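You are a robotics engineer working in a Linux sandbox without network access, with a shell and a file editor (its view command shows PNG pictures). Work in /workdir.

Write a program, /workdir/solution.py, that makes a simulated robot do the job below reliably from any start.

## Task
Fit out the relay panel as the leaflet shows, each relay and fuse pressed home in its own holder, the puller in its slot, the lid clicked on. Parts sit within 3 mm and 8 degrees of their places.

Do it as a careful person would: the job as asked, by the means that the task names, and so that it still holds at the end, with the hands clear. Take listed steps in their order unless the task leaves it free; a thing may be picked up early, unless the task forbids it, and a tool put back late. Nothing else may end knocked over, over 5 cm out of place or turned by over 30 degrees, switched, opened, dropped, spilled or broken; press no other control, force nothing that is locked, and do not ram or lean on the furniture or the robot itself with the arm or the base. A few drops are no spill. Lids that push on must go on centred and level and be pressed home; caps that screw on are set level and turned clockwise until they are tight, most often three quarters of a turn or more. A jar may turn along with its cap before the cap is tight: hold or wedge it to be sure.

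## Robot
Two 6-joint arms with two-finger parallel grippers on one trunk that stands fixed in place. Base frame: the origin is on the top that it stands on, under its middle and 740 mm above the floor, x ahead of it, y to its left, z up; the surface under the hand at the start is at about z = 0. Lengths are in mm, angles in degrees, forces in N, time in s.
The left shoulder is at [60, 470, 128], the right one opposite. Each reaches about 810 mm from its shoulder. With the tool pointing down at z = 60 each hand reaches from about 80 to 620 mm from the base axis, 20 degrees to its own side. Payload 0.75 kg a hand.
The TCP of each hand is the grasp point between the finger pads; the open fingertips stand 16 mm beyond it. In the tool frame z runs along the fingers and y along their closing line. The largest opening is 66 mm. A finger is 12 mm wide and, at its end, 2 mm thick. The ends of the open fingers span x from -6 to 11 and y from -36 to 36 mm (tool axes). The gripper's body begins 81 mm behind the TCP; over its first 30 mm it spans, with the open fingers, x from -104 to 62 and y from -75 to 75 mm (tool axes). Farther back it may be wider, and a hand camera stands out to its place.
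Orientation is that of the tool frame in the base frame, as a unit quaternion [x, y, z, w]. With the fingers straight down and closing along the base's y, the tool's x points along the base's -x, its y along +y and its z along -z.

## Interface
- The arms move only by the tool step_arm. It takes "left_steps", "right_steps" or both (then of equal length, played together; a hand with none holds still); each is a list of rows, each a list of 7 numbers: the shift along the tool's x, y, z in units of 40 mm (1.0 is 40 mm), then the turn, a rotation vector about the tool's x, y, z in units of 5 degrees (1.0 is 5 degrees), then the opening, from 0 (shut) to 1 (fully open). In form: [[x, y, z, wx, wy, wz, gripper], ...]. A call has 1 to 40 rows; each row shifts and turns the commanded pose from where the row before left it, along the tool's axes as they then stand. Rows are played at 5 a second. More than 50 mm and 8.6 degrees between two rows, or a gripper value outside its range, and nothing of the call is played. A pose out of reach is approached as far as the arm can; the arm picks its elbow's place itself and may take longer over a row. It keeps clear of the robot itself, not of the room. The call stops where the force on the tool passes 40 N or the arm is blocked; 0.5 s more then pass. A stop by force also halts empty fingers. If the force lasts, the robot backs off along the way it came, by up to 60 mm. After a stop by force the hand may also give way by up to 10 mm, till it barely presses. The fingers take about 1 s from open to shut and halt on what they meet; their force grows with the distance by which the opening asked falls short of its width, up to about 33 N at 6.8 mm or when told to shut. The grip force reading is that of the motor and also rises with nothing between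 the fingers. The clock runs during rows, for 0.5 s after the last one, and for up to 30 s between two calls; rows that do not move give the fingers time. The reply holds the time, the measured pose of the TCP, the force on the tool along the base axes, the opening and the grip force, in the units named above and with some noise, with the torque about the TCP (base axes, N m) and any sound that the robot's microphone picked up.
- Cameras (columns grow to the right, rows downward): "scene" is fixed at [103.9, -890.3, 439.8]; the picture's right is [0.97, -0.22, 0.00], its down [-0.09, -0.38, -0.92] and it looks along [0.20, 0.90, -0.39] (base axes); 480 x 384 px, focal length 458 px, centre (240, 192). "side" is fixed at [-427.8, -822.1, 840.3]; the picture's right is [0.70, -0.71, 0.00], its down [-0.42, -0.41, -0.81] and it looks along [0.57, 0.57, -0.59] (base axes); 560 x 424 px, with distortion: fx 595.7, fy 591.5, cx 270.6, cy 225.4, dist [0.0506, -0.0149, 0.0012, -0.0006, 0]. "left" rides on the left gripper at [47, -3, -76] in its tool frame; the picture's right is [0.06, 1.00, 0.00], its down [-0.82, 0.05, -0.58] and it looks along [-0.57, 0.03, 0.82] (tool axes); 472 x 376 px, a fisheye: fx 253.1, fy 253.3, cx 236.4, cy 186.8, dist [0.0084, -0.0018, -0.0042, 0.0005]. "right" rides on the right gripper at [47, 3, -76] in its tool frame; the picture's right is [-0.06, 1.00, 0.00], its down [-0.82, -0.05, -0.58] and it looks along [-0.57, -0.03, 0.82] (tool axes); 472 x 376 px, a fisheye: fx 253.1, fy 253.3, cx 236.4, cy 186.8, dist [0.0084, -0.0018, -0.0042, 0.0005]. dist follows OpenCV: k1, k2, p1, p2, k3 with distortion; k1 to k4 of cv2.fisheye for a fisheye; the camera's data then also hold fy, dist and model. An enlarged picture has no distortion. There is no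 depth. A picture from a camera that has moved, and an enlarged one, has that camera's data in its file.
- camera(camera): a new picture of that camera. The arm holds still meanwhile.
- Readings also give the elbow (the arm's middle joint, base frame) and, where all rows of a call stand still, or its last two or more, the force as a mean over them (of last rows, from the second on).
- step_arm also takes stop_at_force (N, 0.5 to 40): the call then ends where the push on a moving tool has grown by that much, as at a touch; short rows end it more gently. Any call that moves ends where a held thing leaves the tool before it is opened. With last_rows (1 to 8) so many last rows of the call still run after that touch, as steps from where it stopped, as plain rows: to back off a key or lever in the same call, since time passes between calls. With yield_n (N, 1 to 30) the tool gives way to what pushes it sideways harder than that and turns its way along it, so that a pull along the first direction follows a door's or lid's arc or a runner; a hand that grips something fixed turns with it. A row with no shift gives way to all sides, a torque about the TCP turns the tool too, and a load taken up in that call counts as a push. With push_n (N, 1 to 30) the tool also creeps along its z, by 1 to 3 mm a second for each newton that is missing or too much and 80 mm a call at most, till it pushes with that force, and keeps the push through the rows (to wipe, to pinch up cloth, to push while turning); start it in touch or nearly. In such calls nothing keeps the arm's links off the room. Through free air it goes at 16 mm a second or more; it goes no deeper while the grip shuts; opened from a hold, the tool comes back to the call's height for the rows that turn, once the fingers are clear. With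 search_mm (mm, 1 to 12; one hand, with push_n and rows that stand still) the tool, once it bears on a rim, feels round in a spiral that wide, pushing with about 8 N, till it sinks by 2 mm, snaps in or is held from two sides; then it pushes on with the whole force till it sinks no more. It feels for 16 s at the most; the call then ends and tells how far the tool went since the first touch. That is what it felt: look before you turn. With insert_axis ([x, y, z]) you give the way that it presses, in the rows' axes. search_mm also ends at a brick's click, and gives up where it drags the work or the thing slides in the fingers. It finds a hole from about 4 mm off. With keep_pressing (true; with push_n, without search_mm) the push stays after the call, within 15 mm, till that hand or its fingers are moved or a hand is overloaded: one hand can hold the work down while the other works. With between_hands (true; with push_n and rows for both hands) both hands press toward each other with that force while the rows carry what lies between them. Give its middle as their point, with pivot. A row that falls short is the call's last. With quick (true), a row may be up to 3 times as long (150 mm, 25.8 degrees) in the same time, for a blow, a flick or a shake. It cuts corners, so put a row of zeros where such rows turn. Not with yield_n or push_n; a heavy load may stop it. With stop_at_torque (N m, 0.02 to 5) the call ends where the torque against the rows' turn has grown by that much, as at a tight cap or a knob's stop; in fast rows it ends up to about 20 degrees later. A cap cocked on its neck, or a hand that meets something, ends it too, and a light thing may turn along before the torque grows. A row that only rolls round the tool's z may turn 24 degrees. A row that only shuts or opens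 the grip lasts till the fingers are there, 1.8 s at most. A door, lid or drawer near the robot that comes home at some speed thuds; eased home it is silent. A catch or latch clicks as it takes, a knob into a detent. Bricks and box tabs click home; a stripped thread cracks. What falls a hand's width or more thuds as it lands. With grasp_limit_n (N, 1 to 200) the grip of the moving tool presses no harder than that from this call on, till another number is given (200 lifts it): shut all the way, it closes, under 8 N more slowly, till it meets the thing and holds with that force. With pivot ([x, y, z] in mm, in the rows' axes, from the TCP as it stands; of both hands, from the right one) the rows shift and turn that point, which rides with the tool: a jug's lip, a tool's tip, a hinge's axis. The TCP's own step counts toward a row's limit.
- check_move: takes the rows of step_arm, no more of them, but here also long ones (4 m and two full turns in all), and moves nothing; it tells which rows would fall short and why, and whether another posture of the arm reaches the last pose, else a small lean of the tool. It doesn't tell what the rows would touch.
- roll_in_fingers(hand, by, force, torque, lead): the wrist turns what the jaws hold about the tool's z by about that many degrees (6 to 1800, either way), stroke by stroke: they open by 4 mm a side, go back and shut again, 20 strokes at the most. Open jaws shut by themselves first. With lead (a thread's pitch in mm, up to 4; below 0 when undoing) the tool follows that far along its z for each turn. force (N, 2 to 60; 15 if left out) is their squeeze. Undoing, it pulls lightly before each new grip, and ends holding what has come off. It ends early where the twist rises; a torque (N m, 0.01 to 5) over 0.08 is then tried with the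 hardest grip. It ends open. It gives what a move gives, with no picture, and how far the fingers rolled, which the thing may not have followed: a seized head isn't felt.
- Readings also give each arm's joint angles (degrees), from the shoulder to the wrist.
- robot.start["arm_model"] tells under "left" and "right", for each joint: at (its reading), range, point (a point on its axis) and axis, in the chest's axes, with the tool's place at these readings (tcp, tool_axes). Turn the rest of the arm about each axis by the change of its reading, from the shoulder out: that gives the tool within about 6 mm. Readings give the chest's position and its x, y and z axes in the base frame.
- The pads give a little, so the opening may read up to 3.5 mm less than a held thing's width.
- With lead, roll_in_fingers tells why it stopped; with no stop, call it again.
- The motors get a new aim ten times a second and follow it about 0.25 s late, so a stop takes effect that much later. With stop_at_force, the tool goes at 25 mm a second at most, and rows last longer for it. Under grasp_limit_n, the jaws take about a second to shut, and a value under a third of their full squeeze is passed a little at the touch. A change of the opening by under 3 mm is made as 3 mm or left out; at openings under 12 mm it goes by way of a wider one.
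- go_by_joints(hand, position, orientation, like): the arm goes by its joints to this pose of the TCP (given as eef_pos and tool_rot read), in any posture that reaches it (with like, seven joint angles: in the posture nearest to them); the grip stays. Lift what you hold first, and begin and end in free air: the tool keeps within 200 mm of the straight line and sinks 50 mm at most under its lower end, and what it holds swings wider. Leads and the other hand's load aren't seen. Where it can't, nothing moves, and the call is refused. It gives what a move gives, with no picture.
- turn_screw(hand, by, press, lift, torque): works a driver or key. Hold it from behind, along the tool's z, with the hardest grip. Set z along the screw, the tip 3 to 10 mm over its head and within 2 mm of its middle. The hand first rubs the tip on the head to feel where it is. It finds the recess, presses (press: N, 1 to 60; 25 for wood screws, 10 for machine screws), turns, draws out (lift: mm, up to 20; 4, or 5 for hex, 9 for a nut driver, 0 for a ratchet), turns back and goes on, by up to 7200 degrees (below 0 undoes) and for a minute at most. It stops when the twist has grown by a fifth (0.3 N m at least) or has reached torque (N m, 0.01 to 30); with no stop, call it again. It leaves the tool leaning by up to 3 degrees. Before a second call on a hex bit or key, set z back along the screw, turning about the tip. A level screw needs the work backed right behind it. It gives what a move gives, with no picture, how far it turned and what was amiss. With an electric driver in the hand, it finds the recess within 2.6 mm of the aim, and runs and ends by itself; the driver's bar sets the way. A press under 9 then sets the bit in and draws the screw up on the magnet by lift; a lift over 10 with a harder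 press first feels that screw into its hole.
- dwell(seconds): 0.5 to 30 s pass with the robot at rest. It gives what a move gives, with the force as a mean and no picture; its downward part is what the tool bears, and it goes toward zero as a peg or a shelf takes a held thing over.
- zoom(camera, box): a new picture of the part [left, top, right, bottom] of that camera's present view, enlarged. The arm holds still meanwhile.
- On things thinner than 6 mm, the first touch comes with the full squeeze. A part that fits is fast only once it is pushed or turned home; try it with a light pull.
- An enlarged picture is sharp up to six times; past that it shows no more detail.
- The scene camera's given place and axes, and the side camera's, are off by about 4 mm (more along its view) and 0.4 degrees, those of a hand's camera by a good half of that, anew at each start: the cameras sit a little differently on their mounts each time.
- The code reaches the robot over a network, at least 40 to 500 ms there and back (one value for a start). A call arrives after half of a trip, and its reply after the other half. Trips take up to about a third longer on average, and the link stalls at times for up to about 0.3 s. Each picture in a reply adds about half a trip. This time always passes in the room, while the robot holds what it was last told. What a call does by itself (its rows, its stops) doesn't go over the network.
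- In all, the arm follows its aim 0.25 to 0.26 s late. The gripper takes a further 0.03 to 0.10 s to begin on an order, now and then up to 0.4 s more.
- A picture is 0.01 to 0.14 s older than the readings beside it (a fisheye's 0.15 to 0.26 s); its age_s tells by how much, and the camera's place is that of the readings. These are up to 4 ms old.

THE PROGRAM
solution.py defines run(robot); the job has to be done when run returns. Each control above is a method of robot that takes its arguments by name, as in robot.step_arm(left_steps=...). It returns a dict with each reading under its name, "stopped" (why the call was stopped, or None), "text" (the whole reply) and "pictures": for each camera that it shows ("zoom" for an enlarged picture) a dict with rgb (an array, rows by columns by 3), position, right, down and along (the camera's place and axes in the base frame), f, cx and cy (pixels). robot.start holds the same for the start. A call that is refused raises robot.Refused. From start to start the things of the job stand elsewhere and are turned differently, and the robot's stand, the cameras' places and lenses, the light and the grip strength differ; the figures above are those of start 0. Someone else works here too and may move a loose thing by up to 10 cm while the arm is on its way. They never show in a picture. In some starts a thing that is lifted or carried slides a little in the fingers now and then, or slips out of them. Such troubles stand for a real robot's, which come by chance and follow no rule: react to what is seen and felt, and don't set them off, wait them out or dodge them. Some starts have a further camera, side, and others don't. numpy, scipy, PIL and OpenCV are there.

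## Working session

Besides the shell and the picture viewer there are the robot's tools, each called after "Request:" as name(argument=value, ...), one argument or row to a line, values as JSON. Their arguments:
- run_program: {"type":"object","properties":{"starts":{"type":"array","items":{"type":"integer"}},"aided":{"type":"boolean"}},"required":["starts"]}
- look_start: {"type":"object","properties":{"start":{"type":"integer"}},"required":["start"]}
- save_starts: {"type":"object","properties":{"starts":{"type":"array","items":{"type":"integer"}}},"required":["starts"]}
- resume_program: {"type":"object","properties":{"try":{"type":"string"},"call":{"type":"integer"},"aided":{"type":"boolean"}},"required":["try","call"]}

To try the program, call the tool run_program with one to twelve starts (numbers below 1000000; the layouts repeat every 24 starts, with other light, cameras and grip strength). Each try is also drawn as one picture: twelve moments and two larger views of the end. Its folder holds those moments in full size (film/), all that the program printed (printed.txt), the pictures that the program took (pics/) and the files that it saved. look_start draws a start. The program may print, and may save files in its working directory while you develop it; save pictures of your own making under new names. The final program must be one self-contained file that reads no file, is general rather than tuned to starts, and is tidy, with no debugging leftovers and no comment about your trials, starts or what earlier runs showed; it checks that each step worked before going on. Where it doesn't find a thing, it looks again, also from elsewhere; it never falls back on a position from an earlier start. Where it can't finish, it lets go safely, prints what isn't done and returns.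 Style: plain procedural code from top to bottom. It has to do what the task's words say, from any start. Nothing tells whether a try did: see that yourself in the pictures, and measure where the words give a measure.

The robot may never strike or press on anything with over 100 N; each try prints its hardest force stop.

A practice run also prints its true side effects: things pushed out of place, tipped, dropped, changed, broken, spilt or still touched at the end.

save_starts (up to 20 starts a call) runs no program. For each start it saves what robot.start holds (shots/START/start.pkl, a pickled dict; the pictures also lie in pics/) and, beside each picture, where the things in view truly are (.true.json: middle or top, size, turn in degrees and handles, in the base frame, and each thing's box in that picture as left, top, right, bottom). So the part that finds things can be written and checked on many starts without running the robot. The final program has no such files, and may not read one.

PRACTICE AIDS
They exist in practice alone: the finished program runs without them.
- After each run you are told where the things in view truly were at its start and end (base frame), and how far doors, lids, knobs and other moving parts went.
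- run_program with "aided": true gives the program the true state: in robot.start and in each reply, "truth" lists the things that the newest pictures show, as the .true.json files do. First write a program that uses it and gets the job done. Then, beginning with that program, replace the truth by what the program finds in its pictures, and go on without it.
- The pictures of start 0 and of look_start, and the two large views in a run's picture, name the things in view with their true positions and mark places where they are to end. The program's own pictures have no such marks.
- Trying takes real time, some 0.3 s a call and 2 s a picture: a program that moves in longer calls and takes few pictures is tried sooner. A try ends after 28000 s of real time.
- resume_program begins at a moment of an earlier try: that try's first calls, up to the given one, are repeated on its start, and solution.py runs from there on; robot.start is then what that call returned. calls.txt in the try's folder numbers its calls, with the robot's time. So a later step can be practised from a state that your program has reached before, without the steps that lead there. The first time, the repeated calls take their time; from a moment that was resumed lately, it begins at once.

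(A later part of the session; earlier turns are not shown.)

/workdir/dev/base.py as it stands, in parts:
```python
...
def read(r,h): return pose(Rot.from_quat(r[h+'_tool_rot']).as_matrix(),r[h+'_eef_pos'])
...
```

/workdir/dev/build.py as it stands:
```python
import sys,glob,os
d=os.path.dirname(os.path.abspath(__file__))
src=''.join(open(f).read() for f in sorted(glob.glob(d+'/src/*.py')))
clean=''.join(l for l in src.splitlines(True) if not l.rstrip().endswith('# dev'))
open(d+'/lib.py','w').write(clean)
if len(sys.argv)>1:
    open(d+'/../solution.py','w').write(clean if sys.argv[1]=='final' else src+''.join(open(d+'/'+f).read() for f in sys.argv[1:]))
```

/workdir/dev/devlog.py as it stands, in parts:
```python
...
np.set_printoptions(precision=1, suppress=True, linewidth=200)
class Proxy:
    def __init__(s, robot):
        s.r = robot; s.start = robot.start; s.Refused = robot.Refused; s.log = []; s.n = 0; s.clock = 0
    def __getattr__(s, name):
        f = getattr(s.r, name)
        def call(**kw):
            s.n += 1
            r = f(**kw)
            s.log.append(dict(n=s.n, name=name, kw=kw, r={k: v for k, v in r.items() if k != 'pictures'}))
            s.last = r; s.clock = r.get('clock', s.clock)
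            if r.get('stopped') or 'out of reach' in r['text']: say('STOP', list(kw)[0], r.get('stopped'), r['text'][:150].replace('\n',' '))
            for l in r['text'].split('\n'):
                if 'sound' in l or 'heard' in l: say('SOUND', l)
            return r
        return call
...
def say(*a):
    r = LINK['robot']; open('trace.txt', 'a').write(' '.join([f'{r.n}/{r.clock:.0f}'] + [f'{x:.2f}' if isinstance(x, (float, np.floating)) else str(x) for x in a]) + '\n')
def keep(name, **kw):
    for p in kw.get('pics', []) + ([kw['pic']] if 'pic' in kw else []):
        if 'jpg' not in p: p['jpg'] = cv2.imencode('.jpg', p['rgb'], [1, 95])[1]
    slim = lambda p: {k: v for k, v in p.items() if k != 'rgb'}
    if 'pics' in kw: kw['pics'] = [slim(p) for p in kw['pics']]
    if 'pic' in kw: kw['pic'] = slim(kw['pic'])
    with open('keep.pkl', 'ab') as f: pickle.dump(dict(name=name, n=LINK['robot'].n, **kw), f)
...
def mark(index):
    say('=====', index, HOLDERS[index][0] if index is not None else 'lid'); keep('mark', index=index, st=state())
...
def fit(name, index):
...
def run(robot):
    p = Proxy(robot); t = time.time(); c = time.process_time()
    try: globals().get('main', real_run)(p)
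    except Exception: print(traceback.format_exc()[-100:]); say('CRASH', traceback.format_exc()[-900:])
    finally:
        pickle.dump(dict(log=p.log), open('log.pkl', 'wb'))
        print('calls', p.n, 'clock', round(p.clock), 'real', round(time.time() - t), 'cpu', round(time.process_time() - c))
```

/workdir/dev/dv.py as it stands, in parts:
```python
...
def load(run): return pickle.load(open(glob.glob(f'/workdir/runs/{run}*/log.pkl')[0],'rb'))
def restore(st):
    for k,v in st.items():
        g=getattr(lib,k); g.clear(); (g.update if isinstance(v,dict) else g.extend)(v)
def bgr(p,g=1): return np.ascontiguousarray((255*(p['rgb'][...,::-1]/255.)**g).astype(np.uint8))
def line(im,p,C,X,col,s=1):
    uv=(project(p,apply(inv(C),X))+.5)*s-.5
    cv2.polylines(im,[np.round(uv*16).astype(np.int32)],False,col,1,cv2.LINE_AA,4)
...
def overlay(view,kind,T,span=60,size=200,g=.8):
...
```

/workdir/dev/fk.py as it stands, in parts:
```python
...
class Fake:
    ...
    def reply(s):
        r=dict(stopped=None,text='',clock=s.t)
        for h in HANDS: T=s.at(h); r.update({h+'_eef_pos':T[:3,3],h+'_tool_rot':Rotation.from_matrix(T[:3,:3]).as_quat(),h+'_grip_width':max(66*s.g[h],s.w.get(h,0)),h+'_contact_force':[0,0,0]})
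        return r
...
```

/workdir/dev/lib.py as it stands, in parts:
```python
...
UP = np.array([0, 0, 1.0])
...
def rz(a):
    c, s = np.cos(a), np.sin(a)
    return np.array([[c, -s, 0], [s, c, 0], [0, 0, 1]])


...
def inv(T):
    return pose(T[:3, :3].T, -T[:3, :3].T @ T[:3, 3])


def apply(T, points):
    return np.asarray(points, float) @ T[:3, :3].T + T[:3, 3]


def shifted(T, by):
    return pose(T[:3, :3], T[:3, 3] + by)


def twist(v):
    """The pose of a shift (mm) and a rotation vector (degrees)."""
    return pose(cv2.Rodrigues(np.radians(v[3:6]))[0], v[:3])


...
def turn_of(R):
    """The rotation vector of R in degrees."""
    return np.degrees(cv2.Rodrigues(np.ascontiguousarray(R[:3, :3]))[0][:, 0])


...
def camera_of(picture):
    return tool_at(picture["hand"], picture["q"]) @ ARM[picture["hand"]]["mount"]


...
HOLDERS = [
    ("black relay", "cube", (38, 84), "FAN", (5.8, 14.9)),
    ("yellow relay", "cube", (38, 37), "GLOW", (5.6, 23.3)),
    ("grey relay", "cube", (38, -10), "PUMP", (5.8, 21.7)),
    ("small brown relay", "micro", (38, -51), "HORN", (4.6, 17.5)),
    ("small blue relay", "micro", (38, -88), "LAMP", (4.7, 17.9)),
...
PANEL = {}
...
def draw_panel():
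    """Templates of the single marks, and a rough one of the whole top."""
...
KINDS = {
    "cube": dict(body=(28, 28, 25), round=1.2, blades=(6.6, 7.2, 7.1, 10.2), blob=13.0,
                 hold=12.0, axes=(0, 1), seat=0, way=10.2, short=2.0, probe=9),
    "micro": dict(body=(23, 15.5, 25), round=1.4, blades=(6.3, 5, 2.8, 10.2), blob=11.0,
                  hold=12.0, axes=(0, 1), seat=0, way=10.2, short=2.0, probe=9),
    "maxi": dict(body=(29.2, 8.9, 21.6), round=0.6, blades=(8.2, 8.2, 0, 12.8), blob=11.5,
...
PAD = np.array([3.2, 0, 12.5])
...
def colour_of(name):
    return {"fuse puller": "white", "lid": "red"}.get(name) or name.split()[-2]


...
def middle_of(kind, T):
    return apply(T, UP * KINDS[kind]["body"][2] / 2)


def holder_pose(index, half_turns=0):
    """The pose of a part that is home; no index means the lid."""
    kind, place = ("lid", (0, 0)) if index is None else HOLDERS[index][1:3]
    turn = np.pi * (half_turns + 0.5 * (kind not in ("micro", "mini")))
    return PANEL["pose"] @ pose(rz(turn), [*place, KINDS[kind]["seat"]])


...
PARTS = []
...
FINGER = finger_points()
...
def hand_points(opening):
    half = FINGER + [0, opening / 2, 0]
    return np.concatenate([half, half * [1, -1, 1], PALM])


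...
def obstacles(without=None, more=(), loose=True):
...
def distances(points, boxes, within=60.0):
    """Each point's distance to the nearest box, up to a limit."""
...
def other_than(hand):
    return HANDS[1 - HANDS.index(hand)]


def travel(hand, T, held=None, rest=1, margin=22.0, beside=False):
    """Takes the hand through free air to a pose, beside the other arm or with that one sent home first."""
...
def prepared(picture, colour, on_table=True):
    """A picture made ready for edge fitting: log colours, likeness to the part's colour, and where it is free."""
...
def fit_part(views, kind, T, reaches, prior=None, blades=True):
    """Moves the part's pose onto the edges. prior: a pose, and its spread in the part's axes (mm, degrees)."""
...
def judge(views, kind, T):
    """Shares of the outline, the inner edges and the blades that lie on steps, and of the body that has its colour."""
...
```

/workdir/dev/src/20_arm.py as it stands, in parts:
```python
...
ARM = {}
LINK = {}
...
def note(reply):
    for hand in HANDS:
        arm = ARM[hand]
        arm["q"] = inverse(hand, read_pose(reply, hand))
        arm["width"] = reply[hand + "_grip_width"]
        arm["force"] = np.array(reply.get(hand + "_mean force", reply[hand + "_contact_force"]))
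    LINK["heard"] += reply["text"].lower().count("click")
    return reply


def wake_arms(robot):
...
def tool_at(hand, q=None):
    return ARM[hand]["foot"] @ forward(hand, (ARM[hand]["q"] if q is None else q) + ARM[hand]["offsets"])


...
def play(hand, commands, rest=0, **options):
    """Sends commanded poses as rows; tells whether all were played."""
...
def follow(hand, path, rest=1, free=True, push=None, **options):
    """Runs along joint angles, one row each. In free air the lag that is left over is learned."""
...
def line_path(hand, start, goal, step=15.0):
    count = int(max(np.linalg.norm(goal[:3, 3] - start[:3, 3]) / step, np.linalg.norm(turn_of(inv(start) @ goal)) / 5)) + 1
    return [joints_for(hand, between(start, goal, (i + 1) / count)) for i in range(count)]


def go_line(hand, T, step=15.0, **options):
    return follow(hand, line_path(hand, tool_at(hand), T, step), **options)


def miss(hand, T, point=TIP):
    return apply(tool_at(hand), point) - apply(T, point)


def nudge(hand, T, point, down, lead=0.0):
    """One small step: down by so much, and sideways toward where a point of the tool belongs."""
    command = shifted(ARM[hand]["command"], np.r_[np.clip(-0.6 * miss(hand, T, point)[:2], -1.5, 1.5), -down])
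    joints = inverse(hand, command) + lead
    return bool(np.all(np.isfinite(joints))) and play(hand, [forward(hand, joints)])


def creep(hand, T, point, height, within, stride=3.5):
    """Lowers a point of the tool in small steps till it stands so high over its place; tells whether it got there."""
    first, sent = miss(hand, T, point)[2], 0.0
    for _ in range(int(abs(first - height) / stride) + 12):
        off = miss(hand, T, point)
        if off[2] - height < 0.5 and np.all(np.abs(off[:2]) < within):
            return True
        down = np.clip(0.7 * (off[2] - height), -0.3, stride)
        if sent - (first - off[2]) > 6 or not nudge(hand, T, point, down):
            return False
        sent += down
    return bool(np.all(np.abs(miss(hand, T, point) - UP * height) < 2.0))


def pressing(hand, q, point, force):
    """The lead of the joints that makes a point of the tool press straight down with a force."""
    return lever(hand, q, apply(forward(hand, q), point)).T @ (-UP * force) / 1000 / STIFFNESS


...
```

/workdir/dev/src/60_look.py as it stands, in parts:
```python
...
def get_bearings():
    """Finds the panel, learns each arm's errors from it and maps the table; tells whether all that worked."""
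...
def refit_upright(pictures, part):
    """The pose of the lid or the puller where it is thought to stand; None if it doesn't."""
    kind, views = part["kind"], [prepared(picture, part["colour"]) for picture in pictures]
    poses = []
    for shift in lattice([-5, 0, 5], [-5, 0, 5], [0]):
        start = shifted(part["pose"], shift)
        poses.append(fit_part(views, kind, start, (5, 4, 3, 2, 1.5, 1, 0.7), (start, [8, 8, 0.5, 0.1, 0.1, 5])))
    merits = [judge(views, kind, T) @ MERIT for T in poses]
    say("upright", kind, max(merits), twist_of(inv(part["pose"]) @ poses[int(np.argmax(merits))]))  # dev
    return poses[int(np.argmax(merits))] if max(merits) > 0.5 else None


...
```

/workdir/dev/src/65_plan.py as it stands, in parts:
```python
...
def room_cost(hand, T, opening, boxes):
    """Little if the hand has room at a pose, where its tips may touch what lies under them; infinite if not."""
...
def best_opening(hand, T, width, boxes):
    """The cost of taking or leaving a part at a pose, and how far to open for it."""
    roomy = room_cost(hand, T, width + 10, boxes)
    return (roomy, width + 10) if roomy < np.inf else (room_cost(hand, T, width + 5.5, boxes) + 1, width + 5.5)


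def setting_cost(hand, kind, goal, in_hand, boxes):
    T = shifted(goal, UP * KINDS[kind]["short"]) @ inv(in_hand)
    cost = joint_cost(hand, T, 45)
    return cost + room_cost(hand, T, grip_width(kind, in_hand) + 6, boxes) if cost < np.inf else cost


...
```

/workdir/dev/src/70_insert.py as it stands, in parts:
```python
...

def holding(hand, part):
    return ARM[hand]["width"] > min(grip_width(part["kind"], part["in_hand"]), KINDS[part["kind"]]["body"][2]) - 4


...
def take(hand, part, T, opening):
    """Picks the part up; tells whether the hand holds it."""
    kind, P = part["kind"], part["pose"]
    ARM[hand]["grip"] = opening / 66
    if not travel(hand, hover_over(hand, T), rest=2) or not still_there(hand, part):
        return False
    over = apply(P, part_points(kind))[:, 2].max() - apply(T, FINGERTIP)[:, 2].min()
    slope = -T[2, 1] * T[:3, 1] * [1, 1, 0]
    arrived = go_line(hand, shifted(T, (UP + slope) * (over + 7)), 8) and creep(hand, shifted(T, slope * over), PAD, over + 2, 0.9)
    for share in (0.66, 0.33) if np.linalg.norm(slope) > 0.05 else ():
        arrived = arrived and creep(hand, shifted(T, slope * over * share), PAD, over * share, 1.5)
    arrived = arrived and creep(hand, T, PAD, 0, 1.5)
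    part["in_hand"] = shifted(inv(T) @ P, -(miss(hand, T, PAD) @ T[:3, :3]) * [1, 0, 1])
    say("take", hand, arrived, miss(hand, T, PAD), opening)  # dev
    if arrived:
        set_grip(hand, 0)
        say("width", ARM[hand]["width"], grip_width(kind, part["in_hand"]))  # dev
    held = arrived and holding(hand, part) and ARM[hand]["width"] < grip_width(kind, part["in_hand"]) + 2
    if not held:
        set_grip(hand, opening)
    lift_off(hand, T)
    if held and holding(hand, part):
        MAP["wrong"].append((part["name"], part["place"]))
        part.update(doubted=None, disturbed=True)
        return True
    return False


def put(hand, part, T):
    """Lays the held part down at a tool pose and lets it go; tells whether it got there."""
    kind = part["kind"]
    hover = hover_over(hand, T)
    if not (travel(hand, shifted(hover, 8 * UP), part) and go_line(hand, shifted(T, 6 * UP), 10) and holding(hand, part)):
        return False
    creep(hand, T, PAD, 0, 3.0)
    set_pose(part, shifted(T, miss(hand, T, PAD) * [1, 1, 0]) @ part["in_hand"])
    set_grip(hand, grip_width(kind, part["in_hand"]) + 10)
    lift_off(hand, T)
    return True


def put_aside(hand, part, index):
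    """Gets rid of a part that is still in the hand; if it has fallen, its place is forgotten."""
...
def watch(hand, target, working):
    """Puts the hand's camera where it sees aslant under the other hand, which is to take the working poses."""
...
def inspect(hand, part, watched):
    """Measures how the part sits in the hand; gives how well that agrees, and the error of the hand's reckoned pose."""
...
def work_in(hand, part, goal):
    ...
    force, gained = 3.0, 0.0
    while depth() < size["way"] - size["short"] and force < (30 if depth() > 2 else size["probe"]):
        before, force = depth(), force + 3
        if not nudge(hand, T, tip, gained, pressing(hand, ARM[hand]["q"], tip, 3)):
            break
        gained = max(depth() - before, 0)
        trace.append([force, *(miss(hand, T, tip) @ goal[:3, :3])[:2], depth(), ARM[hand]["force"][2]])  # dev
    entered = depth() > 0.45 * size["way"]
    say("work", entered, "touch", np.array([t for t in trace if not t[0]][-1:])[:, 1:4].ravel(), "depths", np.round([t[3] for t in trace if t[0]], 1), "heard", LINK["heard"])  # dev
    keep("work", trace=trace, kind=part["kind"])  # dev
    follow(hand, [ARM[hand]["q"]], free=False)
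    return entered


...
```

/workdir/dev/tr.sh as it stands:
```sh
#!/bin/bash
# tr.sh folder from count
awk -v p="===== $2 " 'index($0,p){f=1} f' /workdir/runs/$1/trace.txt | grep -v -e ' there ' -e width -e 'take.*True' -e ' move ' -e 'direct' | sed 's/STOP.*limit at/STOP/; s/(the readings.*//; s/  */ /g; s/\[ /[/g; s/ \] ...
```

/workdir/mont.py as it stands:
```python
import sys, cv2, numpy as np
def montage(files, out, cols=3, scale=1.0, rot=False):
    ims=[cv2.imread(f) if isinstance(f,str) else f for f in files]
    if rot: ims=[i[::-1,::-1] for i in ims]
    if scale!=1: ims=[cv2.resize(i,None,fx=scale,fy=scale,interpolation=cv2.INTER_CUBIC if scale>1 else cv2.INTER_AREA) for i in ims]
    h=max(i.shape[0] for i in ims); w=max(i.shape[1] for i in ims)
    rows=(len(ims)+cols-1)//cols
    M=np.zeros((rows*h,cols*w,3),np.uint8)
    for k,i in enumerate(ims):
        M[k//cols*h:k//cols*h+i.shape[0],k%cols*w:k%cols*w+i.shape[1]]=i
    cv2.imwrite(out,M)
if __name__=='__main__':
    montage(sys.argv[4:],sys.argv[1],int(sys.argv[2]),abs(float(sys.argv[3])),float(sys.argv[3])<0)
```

```bash
cd /workdir/dev; cat >> dv.py <<'E'
def kept(run):
    with open(f'/workdir/runs/{run}/keep.pkl','rb') as f:
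        while True:
            try: k=pickle.load(f)
            except EOFError: return
            yield k
def rgb(p):
    if 'rgb' not in p: p['rgb']=cv2.imdecode(p['jpg'],1)
    return p
E
cat > w1.py <<'E'
from dv import *
np.set_printoptions(precision=1,suppress=True,linewidth=200)
for run in sys.argv[1:]:
    out={}
    for k in kept(run):
        if k['name']!='work' or not k['trace']: continue
        t=np.array(k['trace']); ok=t[-1,3]>.45*KINDS[k['kind']]['way']
        c=np.argmax((t[:,4]>4.5)|(t[:,3]>1)); 
        out.setdefault(k['kind'],[]).append(('+' if ok else '-')+'%d(%.1f,%.1f|%.1f)'%(k['n'],*t[max(c-1,0),1:3],t[c,3]))
        if k['n'] in(238,456,616,3534,3564,3943) and run.endswith('0'): print(k['n'],t[:,1:].round(1).tolist())
    for kind,o in out.items(): print(run,kind,' '.join(o[:26]))
E
python3 w1.py 026_start0
```

```text
238 [[0.3, -0.3, -0.2, 2.4], [0.2, -0.2, -0.3, 3.5], [0.1, -0.2, -0.3, 3.4], [-0.0, -0.2, -0.3, 4.0], [-0.3, 0.2, -0.1, 7.4], [-0.3, 0.2, -0.1, 12.6]]
456 [[0.6, 0.6, -0.0, 0.7], [0.9, 1.2, 0.3, 1.8], [0.9, 1.2, 0.4, 2.1], [0.4, 1.2, 0.7, 3.0], [0.4, 1.3, 0.7, 3.8], [0.0, 0.0, 0.7, 8.7], [0.1, 0.1, 0.8, 10.1]]
616 [[0.4, 1.1, 0.4, -0.1], [0.3, 1.2, 0.2, 1.0], [0.0, 1.9, -0.1, 0.5], [-0.3, 0.5, 0.0, 4.6], [-0.3, 0.7, 0.0, 8.0]]
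3534 [[-1.1, -0.5, -0.3, 1.3], [-1.1, -0.5, -0.4, 1.7], [-1.1, -0.6, -0.4, 1.4], [-1.1, -0.4, -0.4, 1.9], [0.3, 1.0, 0.8, 6.5], [0.3, 1.2, 0.9, 8.9], [0.5, 1.4, 1.0, 10.9], [0.6, 2.1, 1.3, 15.3]]
3564 [[-0.4, 0.1, -0.7, 0.5], [0.7, 0.1, -0.4, 0.7], [1.9, 0.2, 0.1, 1.3], [2.0, 0.2, 0.5, 1.5], [2.2, -0.3, 0.1, 2.1], [-0.0, -0.1, 0.4, 5.2], [0.1, -0.1, 0.4, 8.5], [0.1, -0.1, 0.4, 12.2], [0.1, -0.0, 0.4, 15.9]]
3943 [[0.2, -0.2, -0.7, 6.6], [-0.3, -0.1, -0.1, 5.6], [-0.3, -0.1, 0.0, 6.1], [-0.5, -0.4, 0.2, 6.7], [-0.6, -0.4, 0.2, 5.9], [-0.7, -1.1, 0.4, 6.8], [-0.7, -1.2, 0.4, 6.1], [-0.5, 0.0, 0.8, 7.0], [-0.8, -0.1, 0.9, 12.0], [-0.3, -0.1, 1.7, 11.9], [-0.4, -0.1, 1.8, 17.5]]
026_start0 cube +152(0.2,0.7|1.2) -238(-0.0,-0.2|-0.1) -266(-0.6,-0.2|0.9) -282(-0.8,-0.7|0.0) -318(-1.3,-2.2|0.3) -456(0.4,1.3|0.7) -484(0.2,1.2|0.9) -503(-0.8,-0.1|-0.4) -540(-0.8,0.9|1.4) -558(0.0,0.9|0.1) -616(0.0,1.9|0.0) -642(0.4,1.0|0.6) -670(-0.3,-0.1|0.5) -696(-1.0,0.7|0.4) -732(-0.6,-0.7|0.1) +878(0.7,1.0|0.8) +4939(-0.2,1.5|1.0)
026_start0 micro -969(0.1,-0.6|0.3) -987(-0.3,-0.5|0.2) -1008(0.8,-0.2|-0.0) -1026(0.8,-0.6|0.1) -1054(0.1,0.1|0.0) -1072(0.0,-0.5|0.1) -1127(-0.7,-0.8|0.1) -1154(-0.7,-0.8|0.2) -1201(-1.2,-0.1|0.2) -1228(-0.8,-0.3|0.0) -1248(0.7,-0.5|0.2) -1352(-0.3,-0.3|-0.1) -1374(0.2,-0.5|-0.2) -1400(-0.2,-0.1|0.3) -1421(-0.0,-0.4|-0.2) -1449(0.1,-1.0|0.4) -1504(-2.6,-1.0|-0.1) -1522(-0.0,-0.9|0.0) -1543(-0.1,-0.3|0.1) -1570(-0.4,-0.3|0.3) -1593(0.0,-0.8|-0.1) -1619(-0.8,-0.4|0.0) +1679(1.8,0.3|0.3) -1820(-1.9,-1.3|-0.2) -1839(0.4,-0.0|-0.2) +1869(0.4,0.3|0.2)
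026_start0 maxi +2003(0.9,-0.1|1.4) +2404(-0.1,0.4|2.9) +2497(0.3,0.6|1.6) -5119(0.0,0.4|0.0) +5186(0.7,-0.5|2.8)
026_start0 mini +2575(0.0,-0.3|0.8) +2670(0.1,0.1|-0.1) +2783(0.7,0.5|0.6) +2851(-0.6,-2.2|1.2) +2943(-0.6,0.0|-0.3) +3048(1.2,0.5|0.0) +3142(-0.3,-1.4|2.5) +3287(-1.4,0.1|1.1) +3415(0.3,0.1|0.8) -3534(-1.1,-0.4|0.8) -3564(2.2,-0.3|0.4) -3653(-2.0,-0.7|-0.1) -3840(0.1,0.2|-0.5) -3868(-0.0,-0.5|0.7) -3896(1.5,0.2|0.4) -3943(0.2,-0.2|-0.7) -3971(-1.0,0.2|-0.2) -4001(-0.5,0.6|0.4) -4078(-0.2,0.4|0.1) -4106(-0.6,0.1|-0.9) -4135(-1.6,0.6|-0.5) -4231(-1.5,-0.6|-0.8) -4259(-0.8,-0.3|-1.1) -4285(-0.6,-1.1|-0.4) -4357(0.9,-0.2|0.1) +4388(0.2,0.1|1.9)
```

```bash
cd /workdir/dev; cat > w2.py <<'E'
from dv import *
run=sys.argv[1]; want=[int(a) for a in sys.argv[2:]]; ims=[]; last=None; o=[]
for k in kept(run):
    if k['name']=='mark': restore(k['st'])
    if k['name']=='inspect': last=k
    if k['name']=='work' and k['trace']:
        T=inv(PANEL['pose'])@last['T']; tl=inv(PANEL['pose'])@last['tool']; ok=k['trace'][-1][3]>.45*KINDS[k['kind']]['way']
        if k['kind'] in('cube','micro'): o.append('%s%d %s%s lean(%.1f,%.1f) y%.0f'%('+' if ok else '-',k['n'],last['col'][:2],last['pics'][0]['hand'][0],*-tl[:2,2],np.degrees(np.arctan2(T[1,0],T[0,0]))))
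        if k['n'] in want:
            ims.append(np.vstack([overlay(dict(picture=rgb(p),camera=C),last['kind'],last['T'],70,300,.7) for p,C in zip(last['pics'],last['cams'])]+[np.zeros((300,300,3),np.uint8)]*(2-len(last['pics']))))
print('; '.join(o))
if ims: cv2.imwrite('/tmp/a.png',np.hstack(ims))
E
python3 w2.py 026_start7; python3 w2.py 026_start3; python3 w2.py 026_start0 238 4939 1054 1679
```

```text
+129 blr lean(-0.0,-0.6) y-91; +225 yer lean(-0.0,-0.6) y-90; +327 grr lean(-0.0,-0.6) y-90; +419 brr lean(0.0,-0.7) y180; -511 blr lean(0.0,-0.7) y-180; +536 blr lean(-0.0,-0.7) y180
-122 blr lean(0.0,-0.7) y-90; -143 blr lean(0.0,-0.7) y-90; -255 blr lean(0.0,-0.6) y-90; +302 blr lean(0.0,-0.6) y-90; -399 yer lean(0.0,-0.6) y-90; +443 yer lean(0.0,-0.6) y-90; -559 grr lean(-0.0,-0.6) y-90; -627 grr lean(-0.0,-0.6) y-90; +780 grr lean(0.0,-0.6) y-90; -904 brr lean(0.0,-0.6) y-180; -933 brr lean(0.0,-0.6) y-180; -1039 brr lean(0.0,-0.6) y180; -1071 brr lean(0.0,-0.6) y180; +1183 brr lean(0.0,-0.6) y180; -1315 blr lean(0.0,-0.6) y180; -1339 blr lean(0.0,-0.6) y180; -1378 blr lean(0.0,-0.6) y180; -1419 blr lean(-0.0,-0.6) y180; +1456 blr lean(0.0,-0.6) y180
+152 blr lean(0.0,-0.6) y-90; -238 yer lean(-0.0,-0.7) y-91; -266 yer lean(-0.0,-0.7) y-90; -282 yer lean(0.0,-0.7) y-90; -318 yer lean(0.0,-0.7) y-90; -456 yer lean(-0.0,-0.6) y-90; -484 yer lean(0.0,-0.6) y-90; -503 yer lean(0.0,-0.6) y-90; -540 yer lean(0.0,-0.6) y-90; -558 yer lean(0.0,-0.6) y-90; -616 yer lean(-0.0,-0.6) y-90; -642 yer lean(0.0,-0.6) y-90; -670 yer lean(0.0,-0.6) y-90; -696 yer lean(0.0,-0.6) y-90; -732 yer lean(0.0,-0.6) y-90; +878 grr lean(0.0,-0.6) y-90; -969 brr lean(0.0,-0.7) y180; -987 brr lean(0.0,-0.7) y-180; -1008 brr lean(0.0,-0.7) y180; -1026 brr lean(0.0,-0.7) y180; -1054 brr lean(0.0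,-0.7) y-180; -1072 brr lean(0.0,-0.7) y-180; -1127 brr lean(0.0,-0.6) y180; -1154 brr lean(0.0,-0.6) y-180; -1201 brr lean(0.0,-0.6) y-180; -1228 brr lean(0.0,-0.6) y180; -1248 brr lean(0.0,-0.6) y180; -1352 brr lean(0.0,-0.7) y180; -1374 brr lean(0.0,-0.7) y180; -1400 brr lean(0.0,-0.7) y180; -1421 brr lean(0.0,-0.7) y180; -1449 brr lean(0.0,-0.7) y-180; -1504 brr lean(-0.0,-0.6) y180; -1522 brr lean(0.0,-0.6) y-180; -1543 brr lean(0.0,-0.6) y180; -1570 brr lean(0.0,-0.6) y-180; -1593 brr lean(0.0,-0.6) y-180; -1619 brr lean(0.0,-0.6) y-180; +1679 brr lean(0.0,-0.6) y180; -1820 blr lean(-0.0,-0.7) y180; -1839 blr lean(0.0,-0.7) y180; +1869 blr lean(0.0,-0.7) y-180; +4939 yer lean(-0.0,-0.7) y-90
```

View /tmp/a.png

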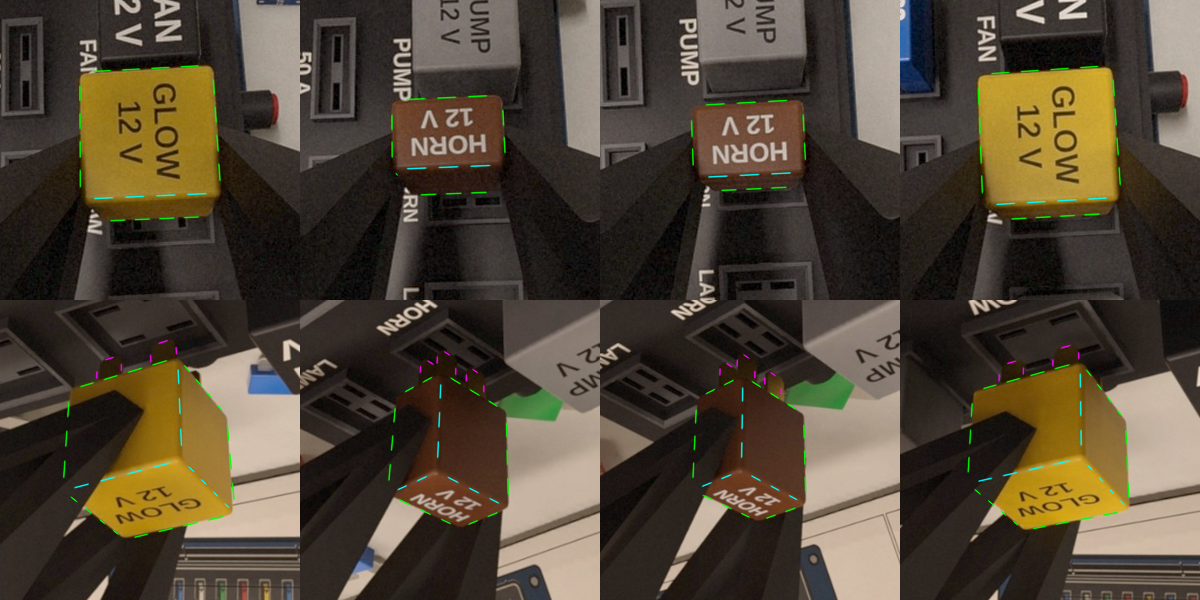

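```bash
cd /workdir/dev; cat > w3.py <<'E'
from dv import *
for run in sys.argv[1:]:
  o=[]
  for k in kept(run):
    if k['name']=='mark': restore(k['st']); idx=k['index']
    if k['name']=='inspect': last=k
    if k['name']=='work' and k['trace']:
        t=np.array(k['trace']); T=inv(PANEL['pose'])@last['T']; tl=inv(PANEL['pose'])@last['tool']
        if t[-1,3]<.45*KINDS[k['kind']]['way']: continue
        R=rz(np.round(np.arctan2(T[1,0],T[0,0])/np.pi*2)*np.pi/2)[:2,:2]; z=t[t[:,0]==0]; f=t[t[:,0]>0]
        m=z[-1,1:3]+(f[:,1:3] if len(f) else np.zeros((1,2))); d=f[:,3] if len(f) else z[-1:,3]
        i=np.argmax(d>(2 if k['kind']=='mini' else 3.5))
        o.append('%d%s%s(%.1f,%.1f)'%(idx,last['pics'][0]['hand'][0],'xy'[int(abs(tl[1,2])>.2)]+'+-'[int(tl[:2,2].sum()>0)],*R@m[i]))
  print(run,' '.join(o))
E
python3 w3.py 026_start0 026_start3 026_start7
```

```text
026_start0 0ry-(1.5,-1.7) 2ry-(1.2,-2.0) 3ry-(1.6,-0.7) 4ry-(2.0,-0.7) 5lx+(-0.2,1.0) 7rx+(1.0,0.4) 8rx+(0.7,-0.8) 9ly+(0.0,1.5) 10ry-(-0.2,-3.4) 11ly+(0.1,-0.4) 12ly+(-1.0,-1.2) 13ly+(-0.8,-0.1) 14ry-(0.6,0.6) 14ly+(-3.6,1.1) 14ry-(0.6,-1.1) 15ly+(-0.1,0.2) 16ry-(1.0,1.3) 16ly+(0.1,-0.3) 17ly+(-0.2,0.1) 1ry-(1.7,-1.5) 6rx-(0.2,-1.5)
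026_start3 0ry-(0.6,-1.6) 1ry-(0.0,-1.5) 2ry-(-0.4,-0.8) 3ry-(-0.7,-0.7) 4ry-(0.4,-0.4) 12ly+(0.6,1.0) 13ly+(0.3,2.1) 16ly+(0.3,1.7)
026_start7 0ry-(1.4,-1.1) 1ry-(0.9,-0.3) 2ry-(1.2,-0.1) 3ry-(0.3,0.5) 4ry-(0.2,0.6) 5rx+(-0.2,-0.1) 7rx+(0.3,-0.6) 8rx+(0.1,0.3) 9ly+(-0.1,-0.4) 10ly+(-1.4,3.2) 11ly+(0.0,1.3) 12ly+(-0.2,-0.1) 13ly+(-1.3,2.6) 14ry-(1.1,-0.6) 15ly+(0.2,-1.3) 16ly+(-0.7,0.8) 17ly+(-1.2,2.6)
```

```bash
cd /workdir/dev; cat > w4.py <<'E'
from dv import *
for run in sys.argv[1:]:
  o={}
  for k in kept(run):
    if k['name']=='mark': restore(k['st']); idx=k['index']
    if k['name']=='inspect' and len(k['pics'])==2 and idx is not None and len(o.get(idx,[]))<4:
        P=PANEL['pose']; tgt=middle_of(k['kind'],k['T']); V=[]; corr=[]
        for p,C in zip(k['pics'],k['cams']):
            rgb(p); ground=tgt*[1,1,0]+35*UP; corr+=list((apply(C@inv(camera_of(p)),ground)-ground)[:3])
        ray=k['cams'][1][:3,3]-tgt
        row=corr+[np.degrees(np.arctan2(ray[1],ray[0]))]
        if idx-1 in PANEL['filled'] and idx not in (5,9):
            name,kind=HOLDERS[idx-1][:2]; G=holder_pose(idx-1); res=[]
            for cams in (k['cams'],[camera_of(p) for p in k['pics']]):
                V=[dict(prepared(p,colour_of(name),False),camera=C,holder=k['tool'],opening=k['opening']) for p,C in zip(k['pics'],cams)]
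                T=fit_part(V,kind,G,(2,1.5,1,.7),(G,[2,2,.3,.1,.1,.5]),blades=False); row+=list((T[:3,3]-G[:3,3])[:2])+[judge(V,kind,T)[0]]
        o.setdefault(idx,[]).append(row)
  for i,r in o.items():
    if i in (1,2,3,4,7,8,10,11,13,16):
      r=np.median([x for x in r if len(x)==len(r[0])],0); print(run[-1],i,'own',r[:3].round(1),'watch',r[3:6].round(1),int(r[6]),'nb',r[7:10].round(1),'raw',r[10:].round(1))
E
OMP_NUM_THREADS=1 python3 w4.py 026_start0 026_start7 | sed 's/  */ /g'
```

```text
0 1 own [-0. -0. 0.1] watch [-0.1 -0.1 0. ] 152 nb [-0.1 -0.1 0.5] raw [ 0. -0. 0.5]
0 2 own [-0.2 0.4 0.2] watch [-0. -0.2 0.2] 137 nb [] raw []
0 3 own [-0.2 0.1 -0.2] watch [ 0.1 -0.1 -0. ] 135 nb [ 0. -0.3 0.6] raw [ 0.1 -0.2 0.6]
0 4 own [-0.2 0.3 -0.2] watch [ 0.2 -0.2 0.4] 138 nb [ 0. -0. 0.5] raw [0.2 0.2 0.5]
0 7 own [-0.1 -0.2 0.2] watch [-0.1 -0.1 0.1] 121 nb [] raw []
0 8 own [ 0.1 -0.1 0.2] watch [-0.2 -0.2 0.1] 121 nb [-0. 0.3 0.5] raw [0. 0.8 0.5]
0 10 own [-0.1 0.5 0. ] watch [0.1 0.2 0.1] 120 nb [ 0.6 -0. 0.6] raw [ 0.6 -0.4 0.6]
0 11 own [ 0.2 -0.3 -0.1] watch [ 0.3 -0.3 -0.6] -124 nb [0. 0.2 0.4] raw [-0.1 0.6 0.3]
0 13 own [ 0.1 -0.2 0.2] watch [-0.1 -0.4 -0.4] -139 nb [-0.2 0.2 0.7] raw [-0.3 0.5 0.6]
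0 16 own [ 0.3 -0.3 0.1] watch [ 0.1 -0.1 -0.7] -137 nb [0.3 0.1 0.6] raw [0.2 0.4 0.5]
7 1 own [-0.4 0.1 0.3] watch [-0. -0.5 0.1] 136 nb [ 0.2 -0.9 0.5] raw [ 0.4 -0.4 0.5]
7 2 own [-0.3 0.1 0.2] watch [0. 0. 0.] 138 nb [-0.1 -0.3 0.7] raw [ 0.2 -0.5 0.7]
7 3 own [-0.3 0. 0.1] watch [-0.1 -0.1 -0.1] 137 nb [ 0.2 -0.4 0.7] raw [ 0.5 -0.5 0.7]
7 4 own [-0.6 0.3 0.1] watch [-0.2 -0. 0. ] 123 nb [ 0. -0.1 0.6] raw [ 0.5 -0.3 0.6]
7 7 own [-0.1 -0.4 0.1] watch [-0.2 -0.1 -0. ] 123 nb [] raw []
7 8 own [-0.1 -0.3 -0.2] watch [-0.5 -0.1 0.1] 106 nb [-0. -0.5 0.6] raw [ 0.4 -0.4 0.6]
7 10 own [ 0.2 -0.4 0.1] watch [ 0.5 -0.2 -0.3] -30 nb [-0.1 0.2 0.5] raw [-0.7 0.6 0.4]
7 11 own [ 0.2 -0.3 0.2] watch [-0.1 -0.5 -0.4] -121 nb [-0. 0.4 0.3] raw [0.1 0.7 0.3]
7 13 own [ 0.2 -0.2 0.2] watch [-0.2 -0.5 -0.3] -121 nb [0.2 0. 0.5] raw [0.2 0.2 0.4]
7 16 own [ 0.1 -0. -0.2] watch [-0. -0.4 -0.3] -136 nb [0.4 0.2 0.7] raw [0.3 0.3 0.6]
```

```bash
cd /workdir/dev; ./tr.sh 026_start0 13 26; awk -F/ '$1>4290 && $1<4560' ../runs/026_start0/trace.txt | grep -v -e there -e width | cut -c1-110 | sed 's/  */ /g' | tail -22; ls ../runs/026_start0/film | tail -4
```

```text
2868 ===== 13 small red fuse
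2872 see mini red 1.34 0.28 [126.1 340. 1.6]
2902 see mini red 1.19 0.19 [381.1 407.2 2.3]
2926 inspect True 0.85 [-0.1 0.3 -0.2 -2.2 -0. -0.1] [0.1 -0.2 0.2]
2943 work True touch [-0.6 -0.1 -0.2] depths [1.6 3.5 4.]
2957 SOUND heard: snap
2959 press left 0 [3.2 2.3 -0.7 -0.7 -0.7] [0.4 0.3] [-0.6 0.5 29.]
2960 ===== 14 small green fuse
2965 see mini green 1.23 0.24 [464.7 -98.3 2.1]
2987 see mini green 1.30 0.27 [390. -240. 2.7]
3008 inspect True 0.80 [-0.2 -0.4 2.1 -2.5 -0.1 0.1] [-0.1 0.2 -0.1]
3018 inspect True 0.88 [-0.3 0.2 -0.1 0.7 -0.1 0.] [0. 0.1 -0.1]
3048 work True touch [0.9 -0.5 0.2] depths [1.5 2.3 3. 3.1 3.1 3.1 3. 2.9 3.]
3064 press right 0 [4.1 -1.7 -12.9] [-1.4 -2.5] [-1. -0.3 10.9]
3069 see mini green 1.35 0.30 [264.5 -39.9 40.4]
3087 see mini green 1.24 0.27 [264.6 -39.8 40.1]
3103 see mini green 1.27 0.25 [264.5 -39.8 40.1]
3124 SOUND heard: pop
3129 inspect True 0.68 [-0.2 4.6 -5.1 -6.3 0. -0.1] [0.3 -0.3 0.2]
3142 work True touch [-1. -0.7 2.7] depths [5.]
3160 press right 0 [1.3 -5.] [-0.8 -1.3] [1. 0.5 2.2]
3165 see mini green 1.09 0.19 [260. -69. 37.4]
3171 drag right [-42.3 -15.4 0.] [1.1 0.4 -7.3]
3176 see mini blue 0.69 0.03 [234.4 -81. 2.8]
3178 see mini blue 0.80 0.09 [231. -81.4 6.]
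3182 see micro blue 0.55 0.05 [379. -83.3 16.3]
4332/5291 inspect True 1.09 [-0.4 0.3 0.2 1.8 -0. 0.1] [-0.1 0.1 -0. ]
4357/5312 work False touch [ 0.9 -0.3 0.1] depths [0.2 0.2 0.1 0.1] heard 0
4361/5315 inspect True 0.95 [ 0.1 1.8 0.4 9.2 -0.1 0. ] [-0. 0. -0.1]
4388/5338 work True touch [-1.6 -1.3 -0. ] depths [0.8 1.9 2.5 2.7 3. 3.4 4.1] heard 0
4405/5362 STOP right_steps stopped in row 1 (right hand): the force on the tool passed its limit at 40 N (the 
4405/5362 press right 0 [3.6 3.4 2. 2. 2. ] [ 0.8 -3.6] [-0.1 -1.6 0. ] heard 0
4410/5369 see mini blue 0.70 0.01 [ 263.8 -101.6 35.8]
4412/5373 see mini blue 1.04 0.02 [263.5 -99.5 43.7]
4412/5373 move left 12.06 6.25 50 [426. 456. 2.5]
4426/5403 take left True [ 0.9 0.9 -1.5] 29.10
4438/5422 see mini blue 1.09 0.21 [425.6 454.6 1.4]
4438/5422 direct left 2.00 52
4451/5440 take left True [1.4 0.6 0.3] 29.10
4459/5459 inspect True 0.92 [-0.1 0.1 -0.7 -1.3 -0.1 0. ] [ 0.2 -0.2 0. ]
4483/5479 work False touch [ 0.4 0.3 -0.3] depths [-0.2 -0.1 -0.1 0.1] heard 0
4487/5482 inspect True 1.00 [ 0.1 1.1 0.2 5. 0. -0.1] [ 0.3 -0.3 -0. ]
4497/5489 inspect True 0.85 [-0.1 -0.2 -1.3 -0.7 0. 0.1] [ 0.2 -0.1 0. ]
4522/5510 work True touch [ 0.4 -0.3 -0.5] depths [1.2 1.7 2.7 4.1] heard 0
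4542/5534 press right 0 [3.9 3.8 3.1 1.9 1.8 1.8] [-0.4 -0.8] [-0.8 1.5 36.2] heard 0
4543/5536 ===== 17 small purple fuse
4548/5546 see mini purple 1.20 0.20 [509.3 102.7 1.3]
4548/5546 move left 8.25 4.32 30 [474. 384. 2.5]
08_3908s.png
09_4560s.png
10_5609s.png
11_6703s.png
```

```bash
cd /workdir/dev; cat > w5.py <<'E'
from dv import *
run=sys.argv[1]; ims=[]; K=[k for k in kept(run) if k['name'] in('look','inspect','there')]
for a in sys.argv[2:]:
    k=min(K,key=lambda k:abs(k['n']-int(a)))
    for p in (k.get('pics') or [k['pic']])[:2]:
        im=cv2.resize(bgr(rgb(p),.7),(300,300),interpolation=cv2.INTER_AREA); cv2.putText(im,'%s %d'%(k['name'],k['n']),(3,14),0,.5,(0,255,0)); ims.append(im)
ims+=[np.zeros((300,300,3),np.uint8)]*(-len(ims)%4)
cv2.imwrite('/tmp/a.png',np.vstack([np.hstack(ims[i:i+4]) for i in range(0,len(ims),4)]))
E
awk -F/ '$1>4716' ../runs/026_start0/trace.txt | grep -e ===== -e press -e SURVEY -e 'see mini' | cut -c1-70 | sed 's/  */ /g' | tr '\n' ';' | cut -c1-1500; python3 w5.py 026_start0 3069 4412 4636 5210
```

```text
4723/5768 SURVEY;4775/5871 SURVEY;4827/5966 ===== 1 yellow relay;4957/6101 press right 0 [-0.8 -0.9 -0.9 -0.9 -0.8] [ 1.4 -0.4] [ 9.4 1;4958/6103 ===== 6 large orange fuse;4976/6143 see mini orange 0.73 0.00 [ 247. -276.1 18.8];4978/6147 SURVEY;5203/6431 press right 0 [ 1.2 1.2 -0.5 -0.4 -0.4] [-0.4 -0.8] [-0.4 -;5204/6432 ===== 16 small blue fuse;5208/6438 see mini red 0.74 0.11 [264.7 -95.7 30.9];5210/6443 see mini blue 1.06 0.16 [ 264.5 -100.2 43.2];5210/6443 ===== 18 fuse puller;5230/6500 SURVEY;5282/6600 SURVEY;
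```

View /tmp/a.png

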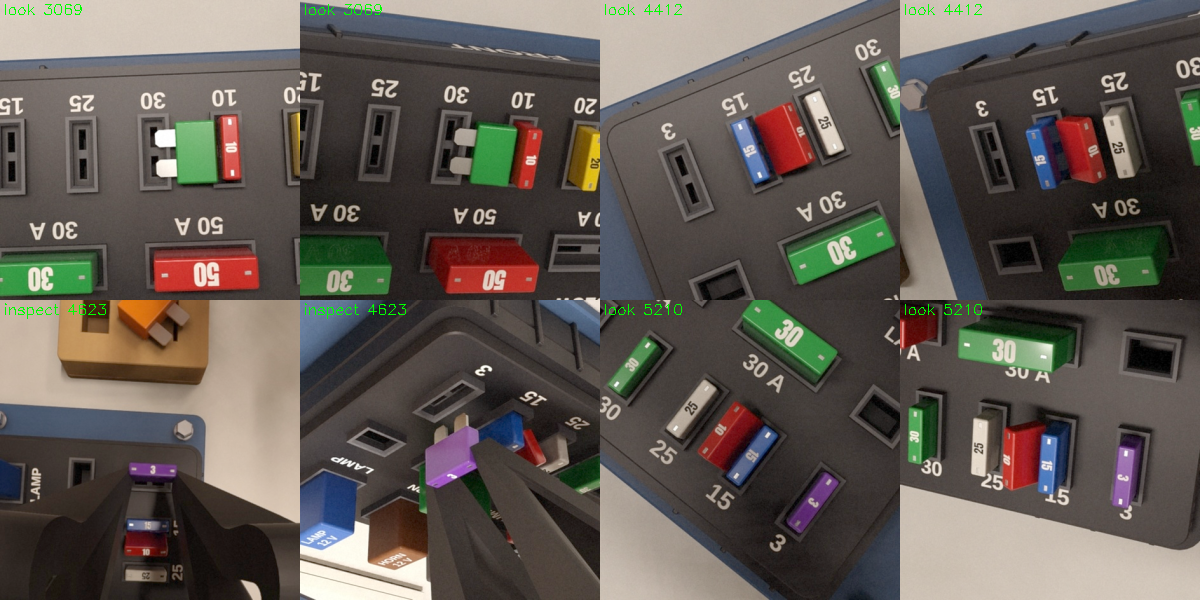

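```bash
cd /workdir/dev; python3 - <<'E'
f='src/20_arm.py'; s=open(f).read()
a=s.index('def creep('); b=s.index('def pressing(')
s=s[:a]+'''def bearing(hand):
    return ARM[hand]["force"][2] > 6.5


def creep(hand, T, point, height, within, stride=3.5):
    """Lowers a point of the tool in small steps till it stands so high over its place, or bears on something."""
    for _ in range(int(abs(miss(hand, T, point)[2] - height) / stride) + 16):
        off = miss(hand, T, point)
        if off[2] - height < 0.5 and np.all(np.abs(off[:2]) < within):
            return True
        if not nudge(hand, T, point, np.clip(0.7 * (off[2] - height), -0.3, stride)) or bearing(hand):
            return False
    return bool(np.all(np.abs(miss(hand, T, point) - UP * height) < 2.0))


'''+s[b:]
s=s.replace('LINK["heard"] += reply["text"].lower().count("click")','LINK["heard"] += [line.split(":")[1].strip() for line in reply["text"].split("\\n") if line.startswith("heard:")]').replace("heard=0","heard=[]")
open(f,'w').write(s)
f='src/70_insert.py'; s=open(f).read()
a=s.index('    arrived = go_line(hand, shifted(T, (UP + slope)'); b=s.index('    part["in_hand"] = shifted(inv(T) @ P')
s=s[:a]+'''    if miss(hand, T, PAD)[2] > over + 14:
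        go_line(hand, shifted(T, (UP + slope) * (over + 9)), 8)
    arrived = creep(hand, shifted(T, slope * over), PAD, over + 2, 1.0)
    for share in (0.66, 0.33) if np.linalg.norm(slope) > 0.05 else ():
        arrived = arrived and creep(hand, shifted(T, slope * over * share), PAD, over * share, 1.5)
    if arrived and not creep(hand, T, PAD, 0.4, 2.0):
        arrived = miss(hand, T, PAD)[2] < min(3.5, over - 2) and ease_off(hand)
'''+s[b:]
s=s.replace('''def holding(hand, part):''','''def ease_off(hand):
    """Takes the load off a hand that bears on something."""
    for _ in range(8):
        if ARM[hand]["force"][2] < 3.5:
            break
        play(hand, [shifted(ARM[hand]["command"], UP * np.clip(ARM[hand]["force"][2] / 8, 0.6, 3))])
    return not bearing(hand)


def holding(hand, part):''')
s=s.replace("""    creep(hand, T, PAD, 0, 3.0)
""","""    creep(hand, T, PAD, 0, 3.0)
    ease_off(hand)
""")
s=s.replace(', "heard", LINK["heard"])  # dev',')  # dev')
open(f,'w').write(s)
f='src/65_plan.py'; s=open(f).read()
s=s.replace('''    roomy = room_cost(hand, T, width + 10, boxes)
''','''    if distances(apply(shifted(T, 2 * UP), hand_points(width - 3)[:2 * len(FINGER)]), boxes).min() < 1:
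        return np.inf, width
    roomy = room_cost(hand, T, width + 10, boxes)
''')
open(f,'w').write(s)
f='src/60_look.py'; s=open(f).read()
s=s.replace("if max(merits) > 0.5 else None","if max(merits) > (0.5 if kind == \"lid\" else 0.36) else None")
open(f,'w').write(s)
s=open('devlog.py').read()
s=s.replace("heard=0","heard=[]").replace("            s.n += 1\n","            s.n += 1\n            if time.time() - s.t0 > LIMIT: raise Late()\n").replace("s.clock = 0\n","s.clock = 0; s.t0 = time.time()\n")
s=s.replace("class Proxy:","LIMIT = 5400\nclass Late(BaseException): pass\nclass Proxy:").replace("    except Exception: print(","    except Late: print('late')\n    except Exception: print(")
open('devlog.py','w').write(s)
E
cat > e20.py <<'E'
LIMIT = 1700
def seen(hand, part, goal, watched):
    old = part["in_hand"]; s0 = say; globals()['say'] = lambda *a: None
    m, error = inspect(hand, part, watched); globals()['say'] = s0
    P = error @ tool_at(hand) @ part["in_hand"]; rel = inv(goal) @ P; tip = -KINDS[part["kind"]]["blades"][3] * UP
    new = part["in_hand"]; part["in_hand"] = old
    return np.r_[(apply(rel, tip) - tip), turn_of(rel)].round(1).tolist()
def wiggle(hand, frame, wide, thin, period=8):
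    base = ARM[hand]["command"]; k = np.arange(1, period + 1) / period
    return play(hand, [shifted(base, frame[:3, :3] @ [wide * min(1, 4 * s), thin * np.sin(2 * np.pi * s), 0]) for s in k])
def trials(hand, part, goal):
    kind = part["kind"]; size = KINDS[kind]; way = size["way"]; T = goal @ inv(part["in_hand"]); above = shifted(T, UP * (way + 12))
    if not (travel(hand, shifted(T, UP * (way + 38)), part) and go_line(hand, above, 8, rest=2)): return False
    watched = watch(other_than(hand), middle_of(kind, above @ part["in_hand"]), [above, T])
    for aside in ((0, 0), (0, 1.2), (0, -1.2), (1.8, 0), (-1.8, 0), (0, 0), (1.2, 1.2), (-1.2, -1.2)):
        if not holding(hand, part): return False
        merit, error = inspect(hand, part, watched)
        aim = inv(error) @ goal; T = aim @ inv(part["in_hand"]); A = aim @ twist([*aside, 0, 0, 0, 0]) @ inv(part["in_hand"])
        if merit < .35 or setting_cost(hand, kind, shifted(aim, UP), part["in_hand"], obstacles(part)) == np.inf: break
        tip = apply(part["in_hand"], -size["blades"][3] * UP)
        st = lambda: [*(miss(hand, T, tip) @ goal[:3, :3])[:2].round(1).tolist(), round(float(way - miss(hand, T, tip)[2]), 1), int(round(ARM[hand]["force"][2]))]
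        depth = lambda: way - miss(hand, T, tip)[2]
        go_line(hand, shifted(A, UP * (way + 7)), 3); creep(hand, A, tip, way + 1.3, np.abs(goal[:2, :2]) @ [0.7, 0.45], 1.5)
        o = ['T', aside, 'hov', st()]
        for _ in range(14):
            nudge(hand, A, tip, 1.2)
            if ARM[hand]["force"][2] > 4.5 or depth() > 2.2: break
        o += ['touch', st(), seen(hand, part, goal, watched)]
        for wide in (0, 3, -6, 3):
            if depth() > (1.8 if kind != 'mini' else 1.5): break
            wiggle(hand, goal, wide, 3.0); o += [st()]
        H = shifted(A, miss(hand, A, tip) * [1, 1, 0]); gained = 0; o += ['push']
        for _ in range(8):
            if depth() > 3.5 or ARM[hand]["force"][2] > 11: break
            before = depth(); nudge(hand, H, tip, gained, pressing(hand, ARM[hand]["q"], tip, 2.5)); gained = max(depth() - before, 0); o += [st()[2:]]
        o += ['end', st(), seen(hand, part, goal, watched)]
        say(*o)
        ease_off(hand)
        here = tool_at(hand); follow(hand, line_path(hand, here, shifted(here, 16 * UP), 3), rest=2)
        if depth() > -3: follow(hand, line_path(hand, tool_at(hand), shifted(here, 26 * UP), 3), rest=2)
    go_line(hand, shifted(above, 26 * UP)); return False
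def main(robot):
    wake_arms(robot); draw_panel()
    PARTS[:] = [dict(name=name, kind=kind, colour=colour_of(name), place=None, pose=None) for name, kind, *_ in HOLDERS + [("lid", "lid")]]
    get_bearings()
    class Next(BaseException): pass
    for name, index in (("small blue fuse", 16), ("small brown relay", 3), ("small yellow fuse", 12)):
        def once(hand, part, goal):
            say('TRIALS', hand, name, tool_turn and (goal @ inv(part['in_hand']))[:3, 2].round(1)); trials(hand, part, goal); put_aside(hand, part, index); raise Next()
        globals()['set_in'] = once; mark(index)
        try: fit(name, index)
        except Next: pass
E
python3 build.py devlog.py e20.py; cd ..; python3 -c "import solution"
```

```text
(no output)
```

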